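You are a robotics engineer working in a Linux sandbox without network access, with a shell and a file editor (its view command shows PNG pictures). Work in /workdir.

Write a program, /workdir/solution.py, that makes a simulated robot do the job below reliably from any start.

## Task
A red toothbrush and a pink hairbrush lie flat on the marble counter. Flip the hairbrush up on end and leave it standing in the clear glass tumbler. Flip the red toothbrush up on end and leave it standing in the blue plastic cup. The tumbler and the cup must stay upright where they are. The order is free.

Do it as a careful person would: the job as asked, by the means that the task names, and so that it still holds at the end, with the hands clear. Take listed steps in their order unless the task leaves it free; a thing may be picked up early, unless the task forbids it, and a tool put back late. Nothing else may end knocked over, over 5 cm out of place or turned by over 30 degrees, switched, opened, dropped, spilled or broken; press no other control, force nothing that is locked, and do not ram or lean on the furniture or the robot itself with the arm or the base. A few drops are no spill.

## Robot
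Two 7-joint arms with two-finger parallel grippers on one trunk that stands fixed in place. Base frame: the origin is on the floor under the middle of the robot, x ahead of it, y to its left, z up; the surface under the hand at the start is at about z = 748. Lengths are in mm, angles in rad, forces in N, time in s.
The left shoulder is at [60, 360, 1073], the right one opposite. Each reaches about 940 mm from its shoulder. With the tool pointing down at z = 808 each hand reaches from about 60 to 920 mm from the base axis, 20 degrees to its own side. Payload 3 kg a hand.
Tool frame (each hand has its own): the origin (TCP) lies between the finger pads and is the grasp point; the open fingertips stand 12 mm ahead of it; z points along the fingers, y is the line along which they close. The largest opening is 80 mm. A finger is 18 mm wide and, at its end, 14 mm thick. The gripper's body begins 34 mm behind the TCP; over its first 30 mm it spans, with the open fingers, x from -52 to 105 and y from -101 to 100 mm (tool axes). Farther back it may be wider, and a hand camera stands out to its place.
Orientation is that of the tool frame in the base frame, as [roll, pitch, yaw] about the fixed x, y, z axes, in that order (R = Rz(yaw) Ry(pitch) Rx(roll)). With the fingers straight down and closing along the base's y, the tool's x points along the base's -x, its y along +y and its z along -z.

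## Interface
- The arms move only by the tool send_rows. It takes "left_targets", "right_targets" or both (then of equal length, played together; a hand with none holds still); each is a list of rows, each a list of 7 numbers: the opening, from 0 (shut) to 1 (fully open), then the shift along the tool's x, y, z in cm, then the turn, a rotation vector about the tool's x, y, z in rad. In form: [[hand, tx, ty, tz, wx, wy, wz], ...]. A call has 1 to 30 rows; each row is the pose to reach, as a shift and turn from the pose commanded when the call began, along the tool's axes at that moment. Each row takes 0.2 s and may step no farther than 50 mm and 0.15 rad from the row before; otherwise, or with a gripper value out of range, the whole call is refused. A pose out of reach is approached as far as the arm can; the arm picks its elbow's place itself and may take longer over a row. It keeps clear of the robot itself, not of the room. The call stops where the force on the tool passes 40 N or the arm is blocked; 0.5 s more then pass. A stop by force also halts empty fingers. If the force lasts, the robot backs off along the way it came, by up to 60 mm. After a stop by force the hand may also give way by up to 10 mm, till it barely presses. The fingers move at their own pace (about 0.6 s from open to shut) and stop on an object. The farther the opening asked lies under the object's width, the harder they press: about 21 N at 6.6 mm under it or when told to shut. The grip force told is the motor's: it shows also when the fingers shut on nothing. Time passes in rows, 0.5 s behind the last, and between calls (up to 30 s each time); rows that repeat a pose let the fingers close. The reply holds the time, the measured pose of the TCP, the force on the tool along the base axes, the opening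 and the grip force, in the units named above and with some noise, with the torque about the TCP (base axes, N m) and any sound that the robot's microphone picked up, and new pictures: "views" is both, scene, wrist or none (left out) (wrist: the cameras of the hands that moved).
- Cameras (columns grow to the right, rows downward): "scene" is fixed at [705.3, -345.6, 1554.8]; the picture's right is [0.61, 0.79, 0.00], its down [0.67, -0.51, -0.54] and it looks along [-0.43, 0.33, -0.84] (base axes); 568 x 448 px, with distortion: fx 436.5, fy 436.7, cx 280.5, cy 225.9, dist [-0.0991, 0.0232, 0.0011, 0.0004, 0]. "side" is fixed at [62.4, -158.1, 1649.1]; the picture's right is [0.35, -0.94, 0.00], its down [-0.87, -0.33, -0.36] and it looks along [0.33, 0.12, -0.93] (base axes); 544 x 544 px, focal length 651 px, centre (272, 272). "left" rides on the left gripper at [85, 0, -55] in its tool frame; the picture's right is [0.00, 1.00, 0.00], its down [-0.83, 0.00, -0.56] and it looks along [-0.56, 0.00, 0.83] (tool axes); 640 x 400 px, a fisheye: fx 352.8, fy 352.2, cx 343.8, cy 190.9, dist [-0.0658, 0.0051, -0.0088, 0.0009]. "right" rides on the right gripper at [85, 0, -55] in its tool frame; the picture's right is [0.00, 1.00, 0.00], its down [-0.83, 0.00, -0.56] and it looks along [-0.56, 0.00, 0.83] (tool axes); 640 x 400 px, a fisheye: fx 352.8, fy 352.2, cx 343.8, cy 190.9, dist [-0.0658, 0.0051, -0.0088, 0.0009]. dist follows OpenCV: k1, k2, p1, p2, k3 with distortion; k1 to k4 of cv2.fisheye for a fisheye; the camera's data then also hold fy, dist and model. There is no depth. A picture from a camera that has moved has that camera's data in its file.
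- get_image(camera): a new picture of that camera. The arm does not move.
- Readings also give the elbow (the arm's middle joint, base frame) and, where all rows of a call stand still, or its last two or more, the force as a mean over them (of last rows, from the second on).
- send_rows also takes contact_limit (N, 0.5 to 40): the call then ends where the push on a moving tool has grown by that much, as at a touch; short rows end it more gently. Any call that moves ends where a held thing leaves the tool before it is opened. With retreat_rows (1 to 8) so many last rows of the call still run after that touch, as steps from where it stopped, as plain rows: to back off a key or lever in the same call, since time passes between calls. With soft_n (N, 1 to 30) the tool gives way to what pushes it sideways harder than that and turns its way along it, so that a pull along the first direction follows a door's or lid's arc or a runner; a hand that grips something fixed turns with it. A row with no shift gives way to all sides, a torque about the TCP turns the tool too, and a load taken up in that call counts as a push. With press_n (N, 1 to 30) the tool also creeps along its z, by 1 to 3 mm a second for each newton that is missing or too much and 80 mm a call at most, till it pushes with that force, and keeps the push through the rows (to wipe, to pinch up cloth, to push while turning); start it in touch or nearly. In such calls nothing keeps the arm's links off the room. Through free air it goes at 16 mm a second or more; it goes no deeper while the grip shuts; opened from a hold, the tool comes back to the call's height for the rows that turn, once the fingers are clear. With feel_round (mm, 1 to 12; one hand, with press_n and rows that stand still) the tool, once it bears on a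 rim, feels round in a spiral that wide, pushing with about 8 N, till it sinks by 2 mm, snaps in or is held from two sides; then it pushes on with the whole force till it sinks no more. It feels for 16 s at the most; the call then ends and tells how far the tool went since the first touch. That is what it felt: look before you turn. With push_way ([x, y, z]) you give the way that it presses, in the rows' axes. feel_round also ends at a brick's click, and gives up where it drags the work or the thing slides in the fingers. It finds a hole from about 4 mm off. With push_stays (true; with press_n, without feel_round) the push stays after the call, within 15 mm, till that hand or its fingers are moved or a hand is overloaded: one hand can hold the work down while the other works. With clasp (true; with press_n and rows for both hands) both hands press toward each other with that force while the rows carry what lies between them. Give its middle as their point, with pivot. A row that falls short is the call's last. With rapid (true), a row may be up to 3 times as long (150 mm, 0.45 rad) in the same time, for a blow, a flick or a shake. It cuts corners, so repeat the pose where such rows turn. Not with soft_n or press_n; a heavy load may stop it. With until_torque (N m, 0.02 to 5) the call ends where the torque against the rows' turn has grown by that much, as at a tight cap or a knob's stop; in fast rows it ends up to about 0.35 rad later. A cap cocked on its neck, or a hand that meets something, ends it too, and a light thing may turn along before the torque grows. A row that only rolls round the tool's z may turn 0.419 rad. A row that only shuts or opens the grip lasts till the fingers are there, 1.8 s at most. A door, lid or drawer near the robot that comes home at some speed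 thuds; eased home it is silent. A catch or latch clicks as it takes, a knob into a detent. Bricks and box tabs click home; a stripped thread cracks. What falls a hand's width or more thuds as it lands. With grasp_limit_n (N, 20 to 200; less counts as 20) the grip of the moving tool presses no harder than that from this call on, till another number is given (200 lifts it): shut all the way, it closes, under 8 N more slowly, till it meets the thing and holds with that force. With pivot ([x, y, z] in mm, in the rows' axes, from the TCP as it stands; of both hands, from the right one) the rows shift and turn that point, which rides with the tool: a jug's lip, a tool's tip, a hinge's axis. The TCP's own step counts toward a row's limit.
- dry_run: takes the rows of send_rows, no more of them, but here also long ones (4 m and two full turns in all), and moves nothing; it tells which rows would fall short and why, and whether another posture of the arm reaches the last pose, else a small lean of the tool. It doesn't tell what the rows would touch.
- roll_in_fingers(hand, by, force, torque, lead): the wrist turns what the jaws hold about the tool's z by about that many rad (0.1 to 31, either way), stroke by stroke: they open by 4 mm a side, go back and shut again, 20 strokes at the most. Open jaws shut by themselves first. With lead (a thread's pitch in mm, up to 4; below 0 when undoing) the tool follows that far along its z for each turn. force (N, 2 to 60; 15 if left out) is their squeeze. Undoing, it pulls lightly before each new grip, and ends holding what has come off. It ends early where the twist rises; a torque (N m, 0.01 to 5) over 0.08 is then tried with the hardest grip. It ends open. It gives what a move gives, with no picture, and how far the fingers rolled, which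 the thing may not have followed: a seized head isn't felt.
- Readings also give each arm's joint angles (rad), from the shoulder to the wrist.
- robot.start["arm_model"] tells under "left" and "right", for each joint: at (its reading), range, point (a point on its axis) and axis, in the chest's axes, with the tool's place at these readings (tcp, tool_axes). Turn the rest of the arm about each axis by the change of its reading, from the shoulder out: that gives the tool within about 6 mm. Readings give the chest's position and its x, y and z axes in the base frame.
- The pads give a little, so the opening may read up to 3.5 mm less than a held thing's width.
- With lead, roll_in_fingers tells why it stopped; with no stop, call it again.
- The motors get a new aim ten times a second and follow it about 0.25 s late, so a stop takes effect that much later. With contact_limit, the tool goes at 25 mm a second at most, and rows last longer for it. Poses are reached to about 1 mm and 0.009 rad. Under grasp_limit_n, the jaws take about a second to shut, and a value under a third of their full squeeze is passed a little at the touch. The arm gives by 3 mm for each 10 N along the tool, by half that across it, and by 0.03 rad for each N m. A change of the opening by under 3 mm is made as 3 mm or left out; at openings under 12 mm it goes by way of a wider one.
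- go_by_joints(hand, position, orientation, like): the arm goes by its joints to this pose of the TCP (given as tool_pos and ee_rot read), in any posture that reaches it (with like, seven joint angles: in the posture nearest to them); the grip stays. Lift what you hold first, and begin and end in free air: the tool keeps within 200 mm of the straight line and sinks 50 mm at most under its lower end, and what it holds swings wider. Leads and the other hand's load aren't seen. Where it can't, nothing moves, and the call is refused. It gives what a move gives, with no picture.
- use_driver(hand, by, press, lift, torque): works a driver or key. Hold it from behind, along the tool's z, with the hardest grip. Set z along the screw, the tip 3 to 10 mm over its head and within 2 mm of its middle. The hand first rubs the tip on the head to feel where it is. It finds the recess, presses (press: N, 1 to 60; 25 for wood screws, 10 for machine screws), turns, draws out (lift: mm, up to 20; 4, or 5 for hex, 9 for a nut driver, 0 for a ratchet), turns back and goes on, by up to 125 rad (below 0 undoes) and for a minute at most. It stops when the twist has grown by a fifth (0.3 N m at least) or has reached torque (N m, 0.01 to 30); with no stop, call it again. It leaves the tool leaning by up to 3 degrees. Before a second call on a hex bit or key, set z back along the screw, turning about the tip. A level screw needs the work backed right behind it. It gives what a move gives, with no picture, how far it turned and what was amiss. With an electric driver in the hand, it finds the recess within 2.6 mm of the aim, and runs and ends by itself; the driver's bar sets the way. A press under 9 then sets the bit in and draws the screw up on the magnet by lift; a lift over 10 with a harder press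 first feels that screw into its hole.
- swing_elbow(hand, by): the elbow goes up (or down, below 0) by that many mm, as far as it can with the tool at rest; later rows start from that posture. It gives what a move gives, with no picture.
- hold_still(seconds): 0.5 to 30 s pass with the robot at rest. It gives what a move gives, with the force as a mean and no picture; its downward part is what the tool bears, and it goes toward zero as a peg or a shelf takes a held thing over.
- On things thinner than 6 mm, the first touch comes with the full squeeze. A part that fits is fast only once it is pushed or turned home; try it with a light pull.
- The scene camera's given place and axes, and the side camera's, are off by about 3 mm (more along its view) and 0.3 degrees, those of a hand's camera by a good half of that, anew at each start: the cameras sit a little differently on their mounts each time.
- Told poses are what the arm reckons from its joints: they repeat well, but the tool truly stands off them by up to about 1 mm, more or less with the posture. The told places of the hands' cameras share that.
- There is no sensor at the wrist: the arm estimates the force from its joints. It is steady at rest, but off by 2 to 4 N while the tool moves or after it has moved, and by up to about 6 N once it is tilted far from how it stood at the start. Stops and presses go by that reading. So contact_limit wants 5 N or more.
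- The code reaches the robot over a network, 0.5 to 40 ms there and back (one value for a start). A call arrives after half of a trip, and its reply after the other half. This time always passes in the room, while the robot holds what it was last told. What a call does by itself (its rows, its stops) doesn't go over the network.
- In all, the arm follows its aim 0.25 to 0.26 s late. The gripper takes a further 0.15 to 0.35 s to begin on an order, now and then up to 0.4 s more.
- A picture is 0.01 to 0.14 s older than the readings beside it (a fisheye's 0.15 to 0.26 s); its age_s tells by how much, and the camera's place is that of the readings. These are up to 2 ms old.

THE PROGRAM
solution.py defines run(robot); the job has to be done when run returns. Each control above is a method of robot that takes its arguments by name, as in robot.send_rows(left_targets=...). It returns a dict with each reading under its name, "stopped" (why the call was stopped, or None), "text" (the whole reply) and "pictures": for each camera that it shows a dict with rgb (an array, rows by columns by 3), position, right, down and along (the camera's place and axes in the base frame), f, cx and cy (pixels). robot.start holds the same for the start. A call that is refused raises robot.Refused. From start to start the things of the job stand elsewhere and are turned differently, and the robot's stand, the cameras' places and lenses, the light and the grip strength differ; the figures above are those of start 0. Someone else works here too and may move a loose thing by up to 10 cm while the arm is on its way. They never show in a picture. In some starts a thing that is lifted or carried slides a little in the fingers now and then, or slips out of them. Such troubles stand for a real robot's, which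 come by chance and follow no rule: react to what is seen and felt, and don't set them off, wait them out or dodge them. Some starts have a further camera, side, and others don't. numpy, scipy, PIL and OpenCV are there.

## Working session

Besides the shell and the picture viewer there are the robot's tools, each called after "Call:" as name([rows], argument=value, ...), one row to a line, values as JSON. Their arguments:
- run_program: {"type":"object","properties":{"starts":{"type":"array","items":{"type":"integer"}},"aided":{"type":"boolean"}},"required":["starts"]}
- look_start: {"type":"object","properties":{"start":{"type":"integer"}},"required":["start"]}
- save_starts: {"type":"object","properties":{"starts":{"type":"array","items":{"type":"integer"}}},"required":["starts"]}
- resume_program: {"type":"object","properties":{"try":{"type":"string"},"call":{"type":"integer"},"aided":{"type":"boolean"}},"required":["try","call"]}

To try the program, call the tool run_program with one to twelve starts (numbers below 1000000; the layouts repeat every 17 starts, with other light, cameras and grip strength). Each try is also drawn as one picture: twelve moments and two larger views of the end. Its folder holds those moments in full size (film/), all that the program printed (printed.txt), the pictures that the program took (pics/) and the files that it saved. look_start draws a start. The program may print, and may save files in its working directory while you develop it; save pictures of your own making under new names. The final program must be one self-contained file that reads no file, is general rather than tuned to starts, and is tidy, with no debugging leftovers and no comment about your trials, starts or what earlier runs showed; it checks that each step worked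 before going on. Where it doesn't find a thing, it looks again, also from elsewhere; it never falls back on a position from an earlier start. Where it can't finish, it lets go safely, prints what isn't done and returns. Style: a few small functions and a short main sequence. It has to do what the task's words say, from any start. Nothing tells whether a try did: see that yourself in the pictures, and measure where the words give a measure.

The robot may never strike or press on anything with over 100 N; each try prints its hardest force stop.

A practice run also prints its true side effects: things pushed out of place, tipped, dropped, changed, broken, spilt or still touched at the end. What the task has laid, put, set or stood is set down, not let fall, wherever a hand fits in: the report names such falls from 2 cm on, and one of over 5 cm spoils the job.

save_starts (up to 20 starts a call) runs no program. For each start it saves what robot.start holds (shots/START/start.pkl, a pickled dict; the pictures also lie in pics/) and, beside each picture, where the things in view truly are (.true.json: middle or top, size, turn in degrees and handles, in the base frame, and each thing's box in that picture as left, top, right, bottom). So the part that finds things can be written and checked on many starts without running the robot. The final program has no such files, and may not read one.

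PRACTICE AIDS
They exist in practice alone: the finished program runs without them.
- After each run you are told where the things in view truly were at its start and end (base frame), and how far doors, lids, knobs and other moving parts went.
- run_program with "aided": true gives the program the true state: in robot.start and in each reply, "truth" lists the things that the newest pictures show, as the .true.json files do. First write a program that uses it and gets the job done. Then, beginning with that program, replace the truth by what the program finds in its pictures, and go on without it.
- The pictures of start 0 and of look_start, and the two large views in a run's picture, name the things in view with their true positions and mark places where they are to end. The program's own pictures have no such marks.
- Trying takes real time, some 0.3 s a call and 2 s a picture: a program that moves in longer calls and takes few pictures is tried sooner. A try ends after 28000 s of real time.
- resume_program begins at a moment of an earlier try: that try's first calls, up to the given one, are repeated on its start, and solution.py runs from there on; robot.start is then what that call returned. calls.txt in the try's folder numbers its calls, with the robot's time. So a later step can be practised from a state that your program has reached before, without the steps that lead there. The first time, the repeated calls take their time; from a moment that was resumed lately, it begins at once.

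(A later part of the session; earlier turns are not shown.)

View /workdir/runs/037_start216/film.png

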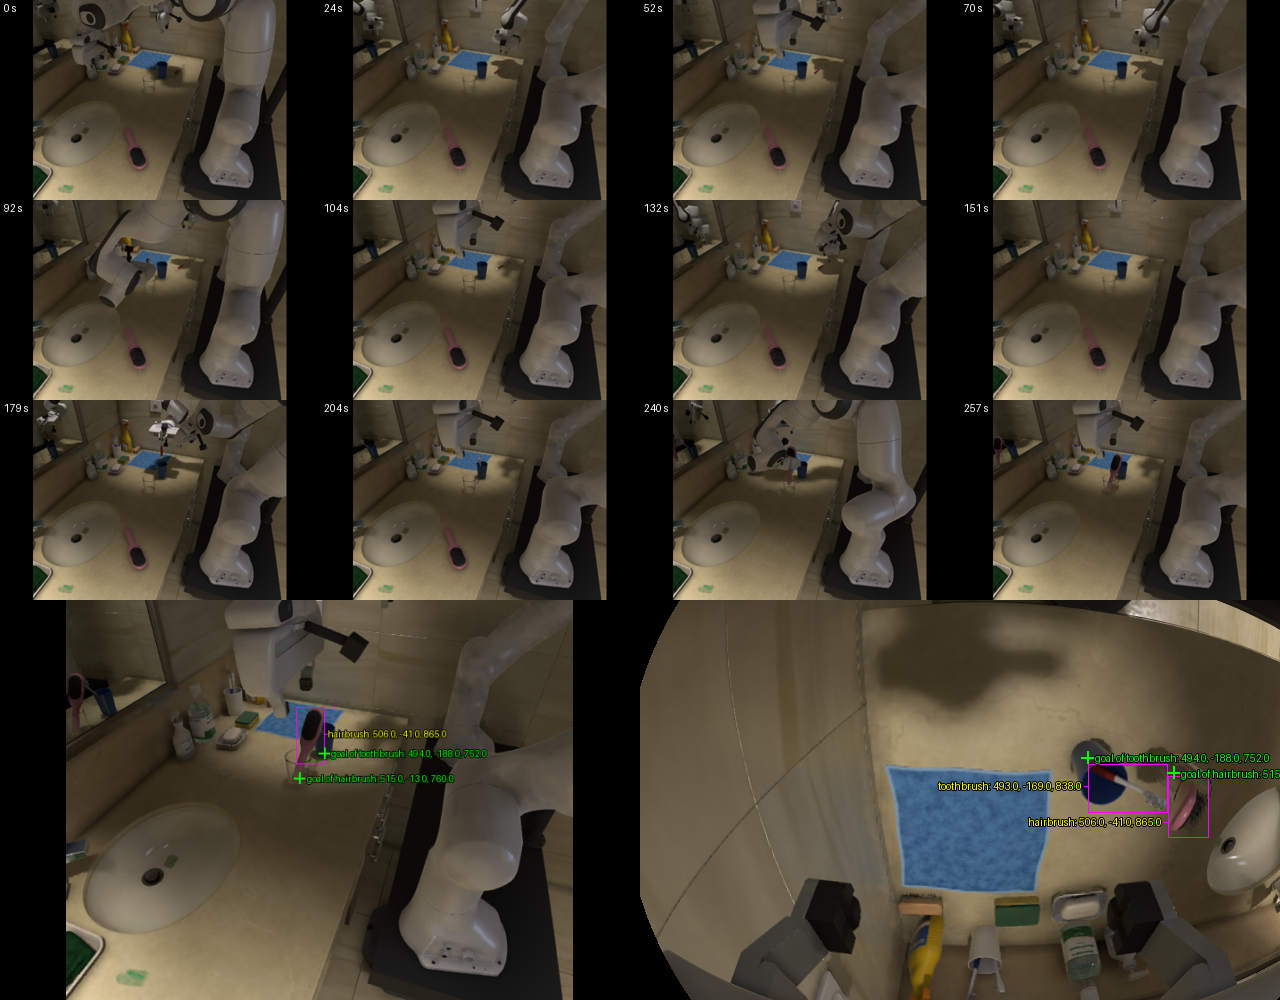

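View /workdir/runs/037_start213/film.png

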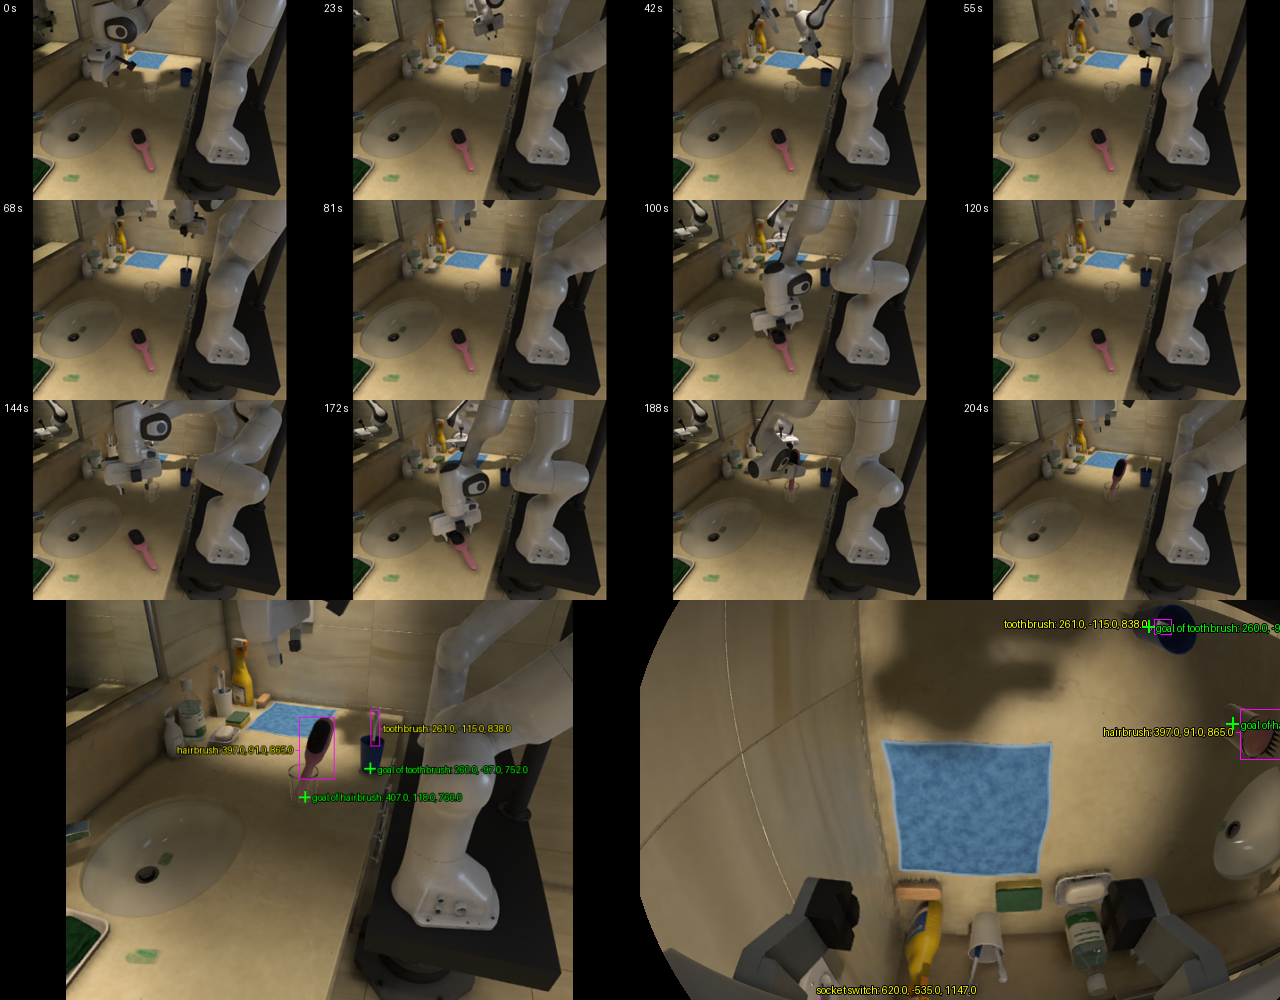

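Call:
run_program(starts=[224,225,226,227,228,229,230,231,232,233,234,235])

```text
start 224: the program ran to its end; ended at 174 s after 113 calls; force stops 0; side effects: none; picture: runs/038_start224/film.png
truly, at the start (base frame, mm): hairbrush middle [323.0, 138.0, 768.0], turned -79.0 degrees; tumbler top [463.0, 116.0, 760.0], turned 129.0 degrees; toothbrush middle [384.0, -161.0, 756.0], turned 26.0 degrees; beaker top [387.0, -355.0, 752.0], turned 45.0 degrees; plastic cup middle [387.0, -355.0, 798.0], turned 45.0 degrees; tumbler middle [463.0, 116.0, 794.0], turned 129.0 degrees; soap pump bottle pump middle [947.0, -11.0, 906.0], slid to -0.0 (shut 0.0, open 13.0); blue cloth middle [659.0, -384.0, 749.0], its own corners [[512.0, -529.0, 749.0], [793.0, -531.0, 749.0], [801.0, -248.0, 749.0], [519.0, -245.0, 749.0]], 100% lying open; soap pump bottle middle [950.0, -20.0, 816.0], turned -75.0 degrees; lid middle [945.0, -135.0, 949.0], turned -80.0 degrees; bar of soap middle [835.0, -150.0, 772.0], turned -81.0 degrees; top vanity drawer middle [548.0, -233.0, 653.0], slid to 0.0 (shut 0.0, open 575.0); soap dish middle [835.0, -150.0, 760.0], turned -85.0 degrees
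truly, at the end (base frame, mm): hairbrush middle [490.0, 106.0, 865.0], turned -20.0 degrees; tumbler top [463.0, 116.0, 760.0], turned 129.0 degrees; toothbrush middle [387.0, -373.0, 838.0], turned -88.0 degrees; beaker top [387.0, -355.0, 752.0], turned 45.0 degrees; plastic cup middle [387.0, -355.0, 798.0], turned 45.0 degrees
truly, parts that move: soap pump bottle pump slides from 0 (shut) to 13 (open) mm: -0 at the start, -0 to -0 on the way, -0 at the end; top vanity drawer slides from 0 (shut) to 575 (open) mm: 0 at the start, 0 to 0 on the way, 0 at the end; second vanity drawer slides from 0 (shut) to 575 (open) mm: 0 at the start, 0 to 0 on the way, 0 at the end; spray bottle trigger turns from 0 (shut) to 20 (open) degrees: -0 at the start, -0 to -0 on the way, -0 at the end; third vanity drawer slides from 0 (shut) to 575 (open) mm: 0 at the start, 0 to 0 on the way, 0 at the end; socket switch turns from -7 (shut) to 7 (open) degrees: -7 at the start, -7 to -7 on the way, -7 at the end
Done: the toothbrush stands in the plastic cup.
Done: the hairbrush stands in the tumbler.

start 225: the program ran to its end; ended at 123 s after 86 calls; force stops 0; side effects: none; picture: runs/038_start225/film.png
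truly, at the start (base frame, mm): hairbrush middle [335.0, 391.0, 768.0], turned 84.0 degrees; tumbler top [296.0, -56.0, 760.0], turned 38.0 degrees; toothbrush middle [334.0, -291.0, 756.0], turned 165.0 degrees; beaker top [434.0, -102.0, 752.0], turned 39.0 degrees; lid middle [895.0, -135.0, 949.0], turned -80.0 degrees; bar of soap middle [785.0, -150.0, 772.0], turned -81.0 degrees; sponge middle [798.0, -287.0, 764.0]; soap dish middle [785.0, -150.0, 760.0], turned -85.0 degrees; blue cloth middle [609.0, -384.0, 749.0], its own corners [[462.0, -529.0, 749.0], [743.0, -531.0, 749.0], [751.0, -248.0, 749.0], [469.0, -245.0, 749.0]], 100% lying open; plastic cup middle [434.0, -102.0, 798.0], turned 39.0 degrees; toothbrush middle [875.0, -336.0, 846.0], turned 134.0 degrees; spray bottle trigger middle [833.0, -467.0, 973.0], turned to -0.0 degrees (shut 0.0, open 20.0); mouthwash bottle middle [895.0, -135.0, 854.0], turned -80.0 degrees; soap pump bottle pump middle [897.0, -11.0, 906.0], slid to -0.0 (shut 0.0, open 13.0); toothbrush cup middle [890.0, -355.0, 798.0], turned -70.0 degrees; worn toothbrush middle [907.0, -373.0, 846.0], turned -46.0 degrees
truly, at the end (base frame, mm): hairbrush middle [324.0, -47.0, 865.0], turned 17.0 degrees; tumbler top [296.0, -56.0, 760.0], turned 38.0 degrees; toothbrush middle [420.0, -113.0, 838.0], turned -143.0 degrees; beaker top [434.0, -102.0, 752.0], turned 38.0 degrees; socket switch middle [620.0, -535.0, 1147.0], turned to -7.0 degrees (shut -7.0, open 7.0)
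truly, parts that move: spray bottle trigger turns from 0 (shut) to 20 (open) degrees: -0 at the start, -0 to -0 on the way, -0 at the end; soap pump bottle pump slides from 0 (shut) to 13 (open) mm: -0 at the start, -0 to -0 on the way, -0 at the end; socket switch turns from -7 (shut) to 7 (open) degrees: -7 at the start, -7 to -7 on the way, -7 at the end; top vanity drawer slides from 0 (shut) to 575 (open) mm: 0 at the start, 0 to 0 on the way, 0 at the end; second vanity drawer slides from 0 (shut) to 575 (open) mm: 0 at the start, 0 to 0 on the way, 0 at the end; third vanity drawer slides from 0 (shut) to 575 (open) mm: 0 at the start, 0 to 0 on the way, 0 at the end; towel ring turns from 0 (shut) to 100 (open) degrees: 0 at the start, 0 to 0 on the way, 0 at the end
Done: the toothbrush stands in the plastic cup.
Done: the hairbrush stands in the tumbler.

start 226: the program ran to its end; ended at 171 s after 87 calls; force stops 0; side effects: none; picture: runs/038_start226/film.png
truly, at the start (base frame, mm): hairbrush middle [434.0, 494.0, 768.0], turned 99.0 degrees; tumbler top [273.0, 0.0, 760.0], turned -13.0 degrees; toothbrush middle [358.0, -212.0, 756.0], turned -63.0 degrees; beaker top [391.0, -53.0, 752.0], turned -17.0 degrees; lid middle [895.0, -185.0, 949.0], turned -80.0 degrees; bar of soap middle [785.0, -200.0, 772.0], turned -81.0 degrees; soap pump bottle pump middle [897.0, -61.0, 906.0], slid to -0.0 (shut 0.0, open 13.0); soap dish middle [785.0, -200.0, 760.0], turned -85.0 degrees; mouthwash bottle middle [895.0, -185.0, 854.0], turned -80.0 degrees; sponge middle [798.0, -337.0, 764.0]; soap pump bottle middle [900.0, -70.0, 816.0], turned -75.0 degrees; toothbrush middle [875.0, -386.0, 846.0], turned 134.0 degrees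; spray bottle trigger middle [833.0, -517.0, 973.0], turned to -0.0 degrees (shut 0.0, open 20.0); blue cloth middle [609.0, -434.0, 749.0], its own corners [[462.0, -579.0, 749.0], [743.0, -581.0, 749.0], [751.0, -298.0, 749.0], [469.0, -295.0, 749.0]], 100% lying open; plastic cup middle [391.0, -53.0, 798.0], turned -17.0 degrees; worn toothbrush middle [907.0, -423.0, 846.0], turned -46.0 degrees
truly, at the end (base frame, mm): hairbrush middle [301.0, 8.0, 865.0], turned 16.0 degrees; tumbler top [272.0, 0.0, 760.0], turned -13.0 degrees; toothbrush middle [399.0, -37.0, 838.0], turned 60.0 degrees; beaker top [391.0, -54.0, 752.0], turned -17.0 degrees
truly, parts that move: soap pump bottle pump slides from 0 (shut) to 13 (open) mm: -0 at the start, -0 to -0 on the way, -0 at the end; spray bottle trigger turns from 0 (shut) to 20 (open) degrees: -0 at the start, -0 to -0 on the way, -0 at the end; top vanity drawer slides from 0 (shut) to 575 (open) mm: 0 at the start, 0 to 0 on the way, 0 at the end; towel ring turns from 0 (shut) to 100 (open) degrees: 0 at the start, 0 to 0 on the way, 0 at the end; tap lever turns from 0 (shut) to 40 (open) degrees: -0 at the start, -0 to -0 on the way, -0 at the end; tap temperature dial turns from 0 (shut) to 90 (open) degrees: 0 at the start, 0 to 0 on the way, 0 at the end; pop-up drain stopper slides from 0 (shut) to 10 (open) mm: -0 at the start, -0 to -0 on the way, -0 at the end
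Done: the toothbrush stands in the plastic cup.
Done: the hairbrush stands in the tumbler.

start 227: the program ran to its end; ended at 122 s after 85 calls; force stops 0; side effects: none; picture: runs/038_start227/film.png
truly, at the start (base frame, mm): hairbrush middle [358.0, 277.0, 768.0], turned -52.0 degrees; tumbler top [287.0, -151.0, 760.0], turned -150.0 degrees; toothbrush middle [396.0, -167.0, 756.0], turned -100.0 degrees; beaker top [404.0, -393.0, 752.0], turned -177.0 degrees; plastic cup middle [404.0, -393.0, 798.0], turned -177.0 degrees; socket switch middle [620.0, -535.0, 1147.0], turned to -7.0 degrees (shut -7.0, open 7.0); blue cloth middle [609.0, -384.0, 749.0], its own corners [[462.0, -529.0, 749.0], [743.0, -531.0, 749.0], [751.0, -248.0, 749.0], [470.0, -245.0, 749.0]], 100% lying open; tumbler middle [287.0, -151.0, 794.0], turned -150.0 degrees; spray bottle trigger middle [833.0, -467.0, 973.0], turned to -0.0 degrees (shut 0.0, open 20.0)
truly, at the end (base frame, mm): hairbrush middle [288.0, -180.0, 865.0], turned -92.0 degrees; tumbler top [287.0, -151.0, 760.0], turned -150.0 degrees; toothbrush middle [394.0, -407.0, 838.0], turned -123.0 degrees; beaker top [404.0, -392.0, 752.0], turned -177.0 degrees; socket switch middle [620.0, -535.0, 1147.0], turned to -7.0 degrees (shut -7.0, open 7.0); plastic cup middle [404.0, -392.0, 798.0], turned -177.0 degrees
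truly, parts that move: socket switch turns from -7 (shut) to 7 (open) degrees: -7 at the start, -7 to -7 on the way, -7 at the end; spray bottle trigger turns from 0 (shut) to 20 (open) degrees: -0 at the start, -0 to -0 on the way, -0 at the end; top vanity drawer slides from 0 (shut) to 575 (open) mm: 0 at the start, 0 to 0 on the way, 0 at the end; second vanity drawer slides from 0 (shut) to 575 (open) mm: 0 at the start, 0 to 0 on the way, 0 at the end; soap pump bottle pump slides from 0 (shut) to 13 (open) mm: -0 at the start, -0 to -0 on the way, -0 at the end; pop-up drain stopper slides from 0 (shut) to 10 (open) mm: -0 at the start, -0 to -0 on the way, -0 at the end
Done: the toothbrush stands in the plastic cup.
Done: the hairbrush stands in the tumbler.

start 228: the program ran to its end; ended at 204 s after 138 calls; force stops 0; side effects: none; picture: runs/038_start228/film.png
truly, at the start (base frame, mm): hairbrush middle [425.0, 393.0, 768.0], turned -141.0 degrees; tumbler top [458.0, -112.0, 760.0], turned 21.0 degrees; toothbrush middle [304.0, -292.0, 756.0], turned -76.0 degrees; beaker top [513.0, 0.0, 752.0], turned -22.0 degrees; blue cloth middle [659.0, -384.0, 749.0], its own corners [[512.0, -529.0, 749.0], [793.0, -531.0, 749.0], [801.0, -248.0, 749.0], [519.0, -245.0, 749.0]], 100% lying open; tumbler middle [458.0, -112.0, 794.0], turned 21.0 degrees; spray bottle trigger middle [883.0, -467.0, 973.0], turned to -0.0 degrees (shut 0.0, open 20.0); top vanity drawer middle [548.0, -233.0, 653.0], slid to 0.0 (shut 0.0, open 575.0); sponge middle [848.0, -287.0, 764.0]; bar of soap middle [835.0, -150.0, 772.0], turned -81.0 degrees; nail brush middle [828.0, -492.0, 765.0], turned -88.0 degrees; toothbrush middle [925.0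, -336.0, 846.0], turned 134.0 degrees; plastic cup middle [513.0, 0.0, 798.0], turned -22.0 degrees; soap dish middle [835.0, -150.0, 760.0], turned -85.0 degrees; spray bottle middle [915.0, -485.0, 883.0], turned -30.0 degrees; toothbrush cup middle [940.0, -355.0, 798.0], turned -70.0 degrees
truly, at the end (base frame, mm): hairbrush middle [431.0, -122.0, 865.0], turned -159.0 degrees; tumbler top [458.0, -112.0, 760.0], turned 21.0 degrees; toothbrush middle [525.0, -14.0, 838.0], turned -51.0 degrees; beaker top [513.0, 0.0, 752.0], turned -22.0 degrees
truly, parts that move: spray bottle trigger turns from 0 (shut) to 20 (open) degrees: -0 at the start, -0 to -0 on the way, -0 at the end; top vanity drawer slides from 0 (shut) to 575 (open) mm: 0 at the start, 0 to 0 on the way, 0 at the end; second vanity drawer slides from 0 (shut) to 575 (open) mm: 0 at the start, 0 to 0 on the way, 0 at the end; third vanity drawer slides from 0 (shut) to 575 (open) mm: 0 at the start, 0 to 0 on the way, 0 at the end; towel ring turns from 0 (shut) to 100 (open) degrees: 0 at the start, 0 to 0 on the way, 0 at the end; socket switch turns from -7 (shut) to 7 (open) degrees: -7 at the start, -7 to -7 on the way, -7 at the end; soap pump bottle pump slides from 0 (shut) to 13 (open) mm: -0 at the start, -0 to -0 on the way, -0 at the end
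Setback: the toothbrush no longer lies where it did.
Done: the toothbrush stands in the plastic cup.
Done: the hairbrush stands in the tumbler.

start 229: the program ran to its end; ended at 156 s after 86 calls; force stops 0; side effects: none; picture: runs/038_start229/film.png
truly, at the start (base frame, mm): hairbrush middle [294.0, 583.0, 768.0], turned -104.0 degrees; tumbler top [425.0, 282.0, 760.0], turned -25.0 degrees; toothbrush middle [240.0, -190.0, 756.0], turned -87.0 degrees; beaker top [303.0, 165.0, 752.0], turned -159.0 degrees; tumbler middle [425.0, 282.0, 794.0], turned -25.0 degrees; soap pump bottle pump middle [897.0, -10.0, 906.0], slid to -0.0 (shut 0.0, open 13.0); lid middle [895.0, -135.0, 949.0], turned -80.0 degrees; bar of soap middle [785.0, -150.0, 772.0], turned -81.0 degrees; plastic cup middle [303.0, 165.0, 798.0], turned -159.0 degrees; soap dish middle [785.0, -150.0, 760.0], turned -85.0 degrees; soap pump bottle middle [900.0, -20.0, 816.0], turned -75.0 degrees; mouthwash bottle middle [895.0, -135.0, 854.0], turned -80.0 degrees
truly, at the end (base frame, mm): hairbrush middle [417.0, 254.0, 865.0], turned -107.0 degrees; tumbler top [425.0, 282.0, 760.0], turned -25.0 degrees; toothbrush middle [301.0, 183.0, 838.0], turned 92.0 degrees; beaker top [303.0, 165.0, 752.0], turned -159.0 degrees; socket switch middle [620.0, -535.0, 1147.0], turned to -7.0 degrees (shut -7.0, open 7.0); tumbler middle [425.0, 282.0, 794.0], turned -25.0 degrees
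truly, parts that move: soap pump bottle pump slides from 0 (shut) to 13 (open) mm: -0 at the start, -0 to -0 on the way, -0 at the end; socket switch turns from -7 (shut) to 7 (open) degrees: -7 at the start, -7 to -7 on the way, -7 at the end; top vanity drawer slides from 0 (shut) to 575 (open) mm: 0 at the start, 0 to 0 on the way, 0 at the end; second vanity drawer slides from 0 (shut) to 575 (open) mm: 0 at the start, 0 to 0 on the way, 0 at the end; third vanity drawer slides from 0 (shut) to 575 (open) mm: 0 at the start, 0 to 0 on the way, 0 at the end; towel ring turns from 0 (shut) to 100 (open) degrees: 0 at the start, 0 to 0 on the way, 0 at the end
Done: the toothbrush stands in the plastic cup.
Done: the hairbrush stands in the tumbler.

start 230: the program ran to its end; ended at 124 s after 84 calls; force stops 0; side effects: none; picture: runs/038_start230/film.png
truly, at the start (base frame, mm): hairbrush middle [336.0, 467.0, 768.0], turned -53.0 degrees; tumbler top [407.0, 118.0, 760.0], turned -132.0 degrees; toothbrush middle [294.0, -202.0, 756.0], turned -11.0 degrees; beaker top [260.0, -97.0, 752.0], turned 99.0 degrees; plastic cup middle [260.0, -97.0, 798.0], turned 99.0 degrees; top vanity drawer middle [498.0, -233.0, 653.0], slid to 0.0 (shut 0.0, open 575.0); blue cloth middle [609.0, -384.0, 749.0], its own corners [[462.0, -529.0, 749.0], [743.0, -531.0, 749.0], [751.0, -248.0, 749.0], [470.0, -245.0, 749.0]], 100% lying open; tumbler middle [407.0, 118.0, 794.0], turned -132.0 degrees; bar of soap middle [785.0, -150.0, 772.0], turned -81.0 degrees; soap dish middle [785.0, -150.0, 760.0], turned -85.0 degrees; tap lever middle [848.0, 547.0, 844.0], turned to -0.0 degrees (shut 0.0, open 40.0); sponge middle [798.0, -287.0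, 764.0]; tap temperature dial middle [867.0, 546.0, 836.0], turned to 0.0 degrees (shut 0.0, open 90.0); lid middle [895.0, -135.0, 949.0], turned -80.0 degrees; mouthwash bottle middle [895.0, -135.0, 854.0], turned -80.0 degrees; soap pump bottle pump middle [897.0, -10.0, 906.0], slid to -0.0 (shut 0.0, open 13.0)
truly, at the end (base frame, mm): hairbrush middle [400.0, 90.0, 865.0], turned -105.0 degrees; tumbler top [407.0, 118.0, 760.0], turned -132.0 degrees; toothbrush middle [262.0, -115.0, 838.0], turned -79.0 degrees; beaker top [260.0, -97.0, 752.0], turned 98.0 degrees; socket switch middle [620.0, -535.0, 1147.0], turned to -7.0 degrees (shut -7.0, open 7.0)
truly, parts that move: top vanity drawer slides from 0 (shut) to 575 (open) mm: 0 at the start, 0 to 0 on the way, 0 at the end; tap lever turns from 0 (shut) to 40 (open) degrees: -0 at the start, -0 to -0 on the way, -0 at the end; tap temperature dial turns from 0 (shut) to 90 (open) degrees: 0 at the start, 0 to 0 on the way, 0 at the end; soap pump bottle pump slides from 0 (shut) to 13 (open) mm: -0 at the start, -0 to -0 on the way, -0 at the end; socket switch turns from -7 (shut) to 7 (open) degrees: -7 at the start, -7 to -7 on the way, -7 at the end; second vanity drawer slides from 0 (shut) to 575 (open) mm: 0 at the start, 0 to 0 on the way, 0 at the end; third vanity drawer slides from 0 (shut) to 575 (open) mm: 0 at the start, 0 to 0 on the way, 0 at the end; towel ring turns from 0 (shut) to 100 (open) degrees: 0 at the start, 0 to 0 on the way, 0 at the end
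Done: the toothbrush stands in the plastic cup.
Done: the hairbrush stands in the tumbler.

start 231: the program ran to its end; ended at 138 s after 91 calls; force stops 0; side effects: none; picture: runs/038_start231/film.png
truly, at the start (base frame, mm): hairbrush middle [448.0, 256.0, 768.0], turned -142.0 degrees; tumbler top [434.0, 67.0, 760.0], turned -93.0 degrees; toothbrush middle [378.0, -313.0, 756.0], turned -127.0 degrees; beaker top [432.0, -158.0, 752.0], turned -72.0 degrees; plastic cup middle [432.0, -158.0, 798.0], turned -72.0 degrees; tumbler middle [434.0, 67.0, 794.0], turned -93.0 degrees; top vanity drawer middle [598.0, -333.0, 653.0], slid to 0.0 (shut 0.0, open 575.0); blue cloth middle [709.0, -484.0, 749.0], its own corners [[562.0, -629.0, 749.0], [843.0, -631.0, 749.0], [851.0, -348.0, 749.0], [570.0, -345.0, 749.0]], 100% lying open
truly, at the end (base frame, mm): hairbrush middle [406.0, 75.0, 865.0], turned 165.0 degrees; tumbler top [434.0, 67.0, 760.0], turned -93.0 degrees; toothbrush middle [416.0, -167.0, 838.0], turned -145.0 degrees; beaker top [433.0, -157.0, 752.0], turned -72.0 degrees
truly, parts that move: top vanity drawer slides from 0 (shut) to 575 (open) mm: 0 at the start, 0 to 0 on the way, 0 at the end; second vanity drawer slides from 0 (shut) to 575 (open) mm: 0 at the start, 0 to 0 on the way, 0 at the end; spray bottle trigger turns from 0 (shut) to 20 (open) degrees: -0 at the start, -0 to -0 on the way, -0 at the end; third vanity drawer slides from 0 (shut) to 575 (open) mm: 0 at the start, 0 to 0 on the way, 0 at the end; tap lever turns from 0 (shut) to 40 (open) degrees: -0 at the start, -0 to -0 on the way, -0 at the end; tap temperature dial turns from 0 (shut) to 90 (open) degrees: 0 at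 the start, 0 to 0 on the way, 0 at the end
Done: the toothbrush stands in the plastic cup.
Done: the hairbrush stands in the tumbler.

start 232: the program ran to its end; ended at 173 s after 115 calls; force stops 0; side effects: none; picture: runs/038_start232/film.png
truly, at the start (base frame, mm): hairbrush middle [419.0, 270.0, 768.0], turned 11.0 degrees; tumbler top [257.0, 113.0, 760.0], turned 102.0 degrees; toothbrush middle [353.0, -69.0, 756.0], turned -26.0 degrees; beaker top [357.0, -189.0, 752.0], turned -120.0 degrees; plastic cup middle [357.0, -189.0, 798.0], turned -120.0 degrees; blue cloth middle [609.0, -384.0, 749.0], its own corners [[462.0, -529.0, 749.0], [743.0, -531.0, 749.0], [751.0, -248.0, 749.0], [469.0, -245.0, 749.0]], 100% lying open; bar of soap middle [785.0, -150.0, 772.0], turned -81.0 degrees; lid middle [895.0, -135.0, 949.0], turned -80.0 degrees; soap dish middle [785.0, -150.0, 760.0], turned -85.0 degrees; sponge middle [798.0, -287.0, 764.0]; top vanity drawer middle [498.0, -233.0, 653.0], slid to 0.0 (shut 0.0, open 575.0); toothbrush middle [875.0, -336.0, 846.0], turned 134.0 degrees; mouthwash bottle middle [895.0, -135.0, 854.0], turned -80.0 degrees; soap pump bottle pump middle [897.0, -11.0, 906.0], slid to -0.0 (shut 0.0, open 13.0); tap lever middle [848.0, 547.0, 844.0], turned to -0.0 degrees (shut 0.0, open 40.0); toothbrush cup middle [890.0, -355.0, 798.0], turned -70.0 degrees
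truly, at the end (base frame, mm): hairbrush middle [286.0, 114.0, 865.0], turned 3.0 degrees; tumbler top [257.0, 113.0, 760.0], turned 102.0 degrees; toothbrush middle [363.0, -206.0, 838.0], turned -65.0 degrees; beaker top [357.0, -189.0, 752.0], turned -120.0 degrees; socket switch middle [620.0, -535.0, 1147.0], turned to -7.0 degrees (shut -7.0, open 7.0)
truly, parts that move: top vanity drawer slides from 0 (shut) to 575 (open) mm: 0 at the start, 0 to 0 on the way, 0 at the end; soap pump bottle pump slides from 0 (shut) to 13 (open) mm: -0 at the start, -0 to -0 on the way, -0 at the end; tap lever turns from 0 (shut) to 40 (open) degrees: -0 at the start, -0 to -0 on the way, -0 at the end; socket switch turns from -7 (shut) to 7 (open) degrees: -7 at the start, -7 to -7 on the way, -7 at the end; pop-up drain stopper slides from 0 (shut) to 10 (open) mm: -0 at the start, -0 to -0 on the way, -0 at the end
Done: the toothbrush stands in the plastic cup.
Done: the hairbrush stands in the tumbler.

start 233: the program ran to its end; ended at 118 s after 86 calls; force stops 0; side effects: none; picture: runs/038_start233/film.png
truly, at the start (base frame, mm): hairbrush middle [424.0, 408.0, 768.0], turned 133.0 degrees; tumbler top [515.0, -13.0, 760.0], turned 147.0 degrees; toothbrush middle [404.0, -307.0, 756.0], turned -104.0 degrees; beaker top [494.0, -187.0, 752.0], turned -164.0 degrees; plastic cup middle [494.0, -187.0, 798.0], turned -164.0 degrees; spray bottle trigger middle [883.0, -467.0, 973.0], turned to -0.0 degrees (shut 0.0, open 20.0); blue cloth middle [659.0, -384.0, 749.0], its own corners [[512.0, -529.0, 749.0], [793.0, -531.0, 749.0], [801.0, -248.0, 749.0], [520.0, -245.0, 749.0]], 100% lying open; tumbler middle [515.0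, -13.0, 794.0], turned 147.0 degrees; lid middle [945.0, -135.0, 949.0], turned -80.0 degrees; sponge middle [848.0, -287.0, 764.0]; bar of soap middle [835.0, -150.0, 772.0], turned -81.0 degrees; toothbrush middle [925.0, -336.0, 846.0], turned 134.0 degrees; soap dish middle [835.0, -150.0, 760.0], turned -85.0 degrees; mouthwash bottle middle [945.0, -135.0, 854.0], turned -80.0 degrees; worn toothbrush middle [957.0, -373.0, 846.0], turned -46.0 degrees; toothbrush cup middle [940.0, -355.0, 798.0], turned -70.0 degrees
truly, at the end (base frame, mm): hairbrush middle [543.0, -4.0, 865.0], turned 13.0 degrees; tumbler top [515.0, -13.0, 760.0], turned 147.0 degrees; toothbrush middle [503.0, -202.0, 838.0], turned -57.0 degrees; beaker top [494.0, -186.0, 752.0], turned -164.0 degrees
truly, parts that move: spray bottle trigger turns from 0 (shut) to 20 (open) degrees: -0 at the start, -0 to -0 on the way, -0 at the end; top vanity drawer slides from 0 (shut) to 575 (open) mm: 0 at the start, 0 to 0 on the way, 0 at the end; second vanity drawer slides from 0 (shut) to 575 (open) mm: 0 at the start, 0 to 0 on the way, 0 at the end; third vanity drawer slides from 0 (shut) to 575 (open) mm: 0 at the start, 0 to 0 on the way, 0 at the end; socket switch turns from -7 (shut) to 7 (open) degrees: -7 at the start, -7 to -7 on the way, -7 at the end; towel ring turns from 0 (shut) to 100 (open) degrees: 0 at the start, 0 to 0 on the way, 0 at the end; soap pump bottle pump slides from 0 (shut) to 13 (open) mm: -0 at the start, -0 to -0 on the way, -0 at the end
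Done: the toothbrush stands in the plastic cup.
Done: the hairbrush stands in the tumbler.

start 234: the program ran to its end; ended at 124 s after 87 calls; force stops 0; side effects: none; picture: runs/038_start234/film.png
truly, at the start (base frame, mm): hairbrush middle [499.0, 354.0, 768.0], turned 34.0 degrees; tumbler top [539.0, 95.0, 760.0], turned -2.0 degrees; toothbrush middle [445.0, -309.0, 756.0], turned -55.0 degrees; beaker top [408.0, -47.0, 752.0], turned 97.0 degrees; plastic cup middle [408.0, -47.0, 798.0], turned 97.0 degrees; tumbler middle [539.0, 95.0, 794.0], turned -2.0 degrees; top vanity drawer middle [598.0, -233.0, 653.0], slid to 0.0 (shut 0.0, open 575.0); blue cloth middle [709.0, -384.0, 749.0], its own corners [[562.0, -529.0, 749.0], [843.0, -531.0, 749.0], [851.0, -248.0, 749.0], [569.0, -245.0, 749.0]], 100% lying open; bar of soap middle [885.0, -150.0, 772.0], turned -81.0 degrees; soap dish middle [885.0, -150.0, 760.0], turned -85.0 degrees
truly, at the end (base frame, mm): hairbrush middle [561.0, 113.0, 865.0], turned 39.0 degrees; tumbler top [539.0, 95.0, 760.0], turned -2.0 degrees; toothbrush middle [424.0, -56.0, 838.0], turned -31.0 degrees; beaker top [408.0, -47.0, 752.0], turned 97.0 degrees
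truly, parts that move: top vanity drawer slides from 0 (shut) to 575 (open) mm: 0 at the start, 0 to 0 on the way, 0 at the end; second vanity drawer slides from 0 (shut) to 575 (open) mm: 0 at the start, 0 to 0 on the way, 0 at the end; third vanity drawer slides from 0 (shut) to 575 (open) mm: 0 at the start, 0 to 0 on the way, 0 at the end; pop-up drain stopper slides from 0 (shut) to 10 (open) mm: -0 at the start, -0 to -0 on the way, -0 at the end; tap lever turns from 0 (shut) to 40 (open) degrees: -0 at the start, -0 to -0 on the way, -0 at the end; soap pump bottle pump slides from 0 (shut) to 13 (open) mm: -0 at the start, -0 to -0 on the way, -0 at the end; spray bottle trigger turns from 0 (shut) to 20 (open) degrees: -0 at the start, -0 to -0 on the way, -0 at the end
Done: the toothbrush stands in the plastic cup.
Done: the hairbrush stands in the tumbler.

start 235: the program ran to its end; ended at 215 s after 144 calls; force stops 0; side effects: none; picture: runs/038_start235/film.png
truly, at the start (base frame, mm): hairbrush middle [651.0, 369.0, 768.0], turned 89.0 degrees; tumbler top [721.0, -4.0, 760.0], turned 168.0 degrees; toothbrush middle [525.0, -64.0, 756.0], turned 13.0 degrees; beaker top [648.0, -250.0, 752.0], turned -173.0 degrees; plastic cup middle [648.0, -250.0, 798.0], turned -173.0 degrees; tumbler middle [721.0, -4.0, 794.0], turned 168.0 degrees; top vanity drawer middle [748.0, -283.0, 653.0], slid to 0.0 (shut 0.0, open 575.0); blue cloth middle [859.0, -434.0, 749.0], its own corners [[712.0, -579.0, 749.0], [993.0, -581.0, 749.0], [1001.0, -298.0, 749.0], [719.0, -295.0, 749.0]], 100% lying open
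truly, at the end (base frame, mm): hairbrush middle [745.0, 13.0, 865.0], turned 39.0 degrees; tumbler top [721.0, -4.0, 760.0], turned 168.0 degrees; toothbrush middle [666.0, -247.0, 838.0], turned 19.0 degrees; beaker top [648.0, -250.0, 752.0], turned -173.0 degrees
truly, parts that move: top vanity drawer slides from 0 (shut) to 575 (open) mm: 0 at the start, 0 to 0 on the way, 0 at the end; second vanity drawer slides from 0 (shut) to 575 (open) mm: 0 at the start, 0 to 0 on the way, 0 at the end; third vanity drawer slides from 0 (shut) to 575 (open) mm: 0 at the start, 0 to 0 on the way, 0 at the end; towel ring turns from 0 (shut) to 100 (open) degrees: 0 at the start, 0 to 0 on the way, 0 at the end; spray bottle trigger turns from 0 (shut) to 20 (open) degrees: -0 at the start, -0 to -0 on the way, -0 at the end; pop-up drain stopper slides from 0 (shut) to 10 (open) mm: -0 at the start, -0 to -0 on the way, -0 at the end; tap lever turns from 0 (shut) to 40 (open) degrees: -0 at the start, -0 to -0 on the way, -0 at the end; tap temperature dial turns from 0 (shut) to 90 (open) degrees: 0 at the start, 0 to 0 on the way, 0 at the end
Setback: the hairbrush no longer lies where it did.
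Setback: the hairbrush slipped out of the fingers.
Done: the toothbrush stands in the plastic cup.
Done: the hairbrush stands in the tumbler.
```

View /workdir/runs/038_start235/film.png

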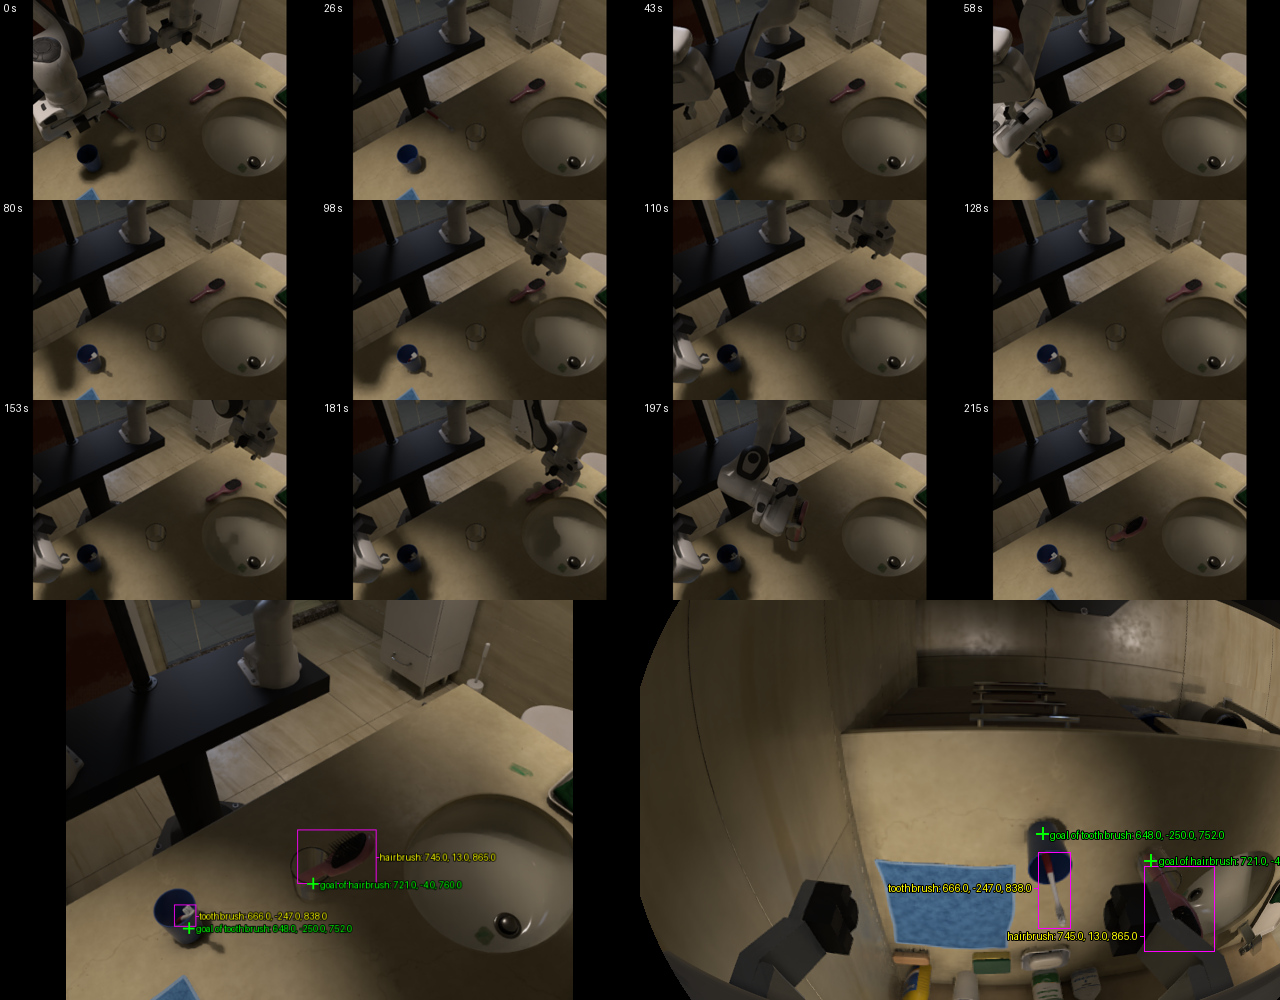

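```bash
cd /workdir && cmp solution.py solution_v29.txt && echo same && grep -c Setback runs/037_*/printed.txt runs/038_*/printed.txt | grep -v ':0' ; grep -h Setback runs/037_*/printed.txt runs/038_*/printed.txt | sort | uniq -c; grep -L "Not done" runs/037_*/printed.txt runs/038_*/printed.txt | wc -l
```

```text
same
runs/037_start213/printed.txt:2
runs/037_start216/printed.txt:3
runs/037_start218/printed.txt:1
runs/037_start223/printed.txt:1
runs/038_start228/printed.txt:1
runs/038_start235/printed.txt:2
      2 Setback: the hairbrush no longer lies where it did.
      3 Setback: the hairbrush slipped out of the fingers.
      2 Setback: the toothbrush no longer lies where it did.
      3 Setback: the toothbrush slipped out of the fingers.
24
```

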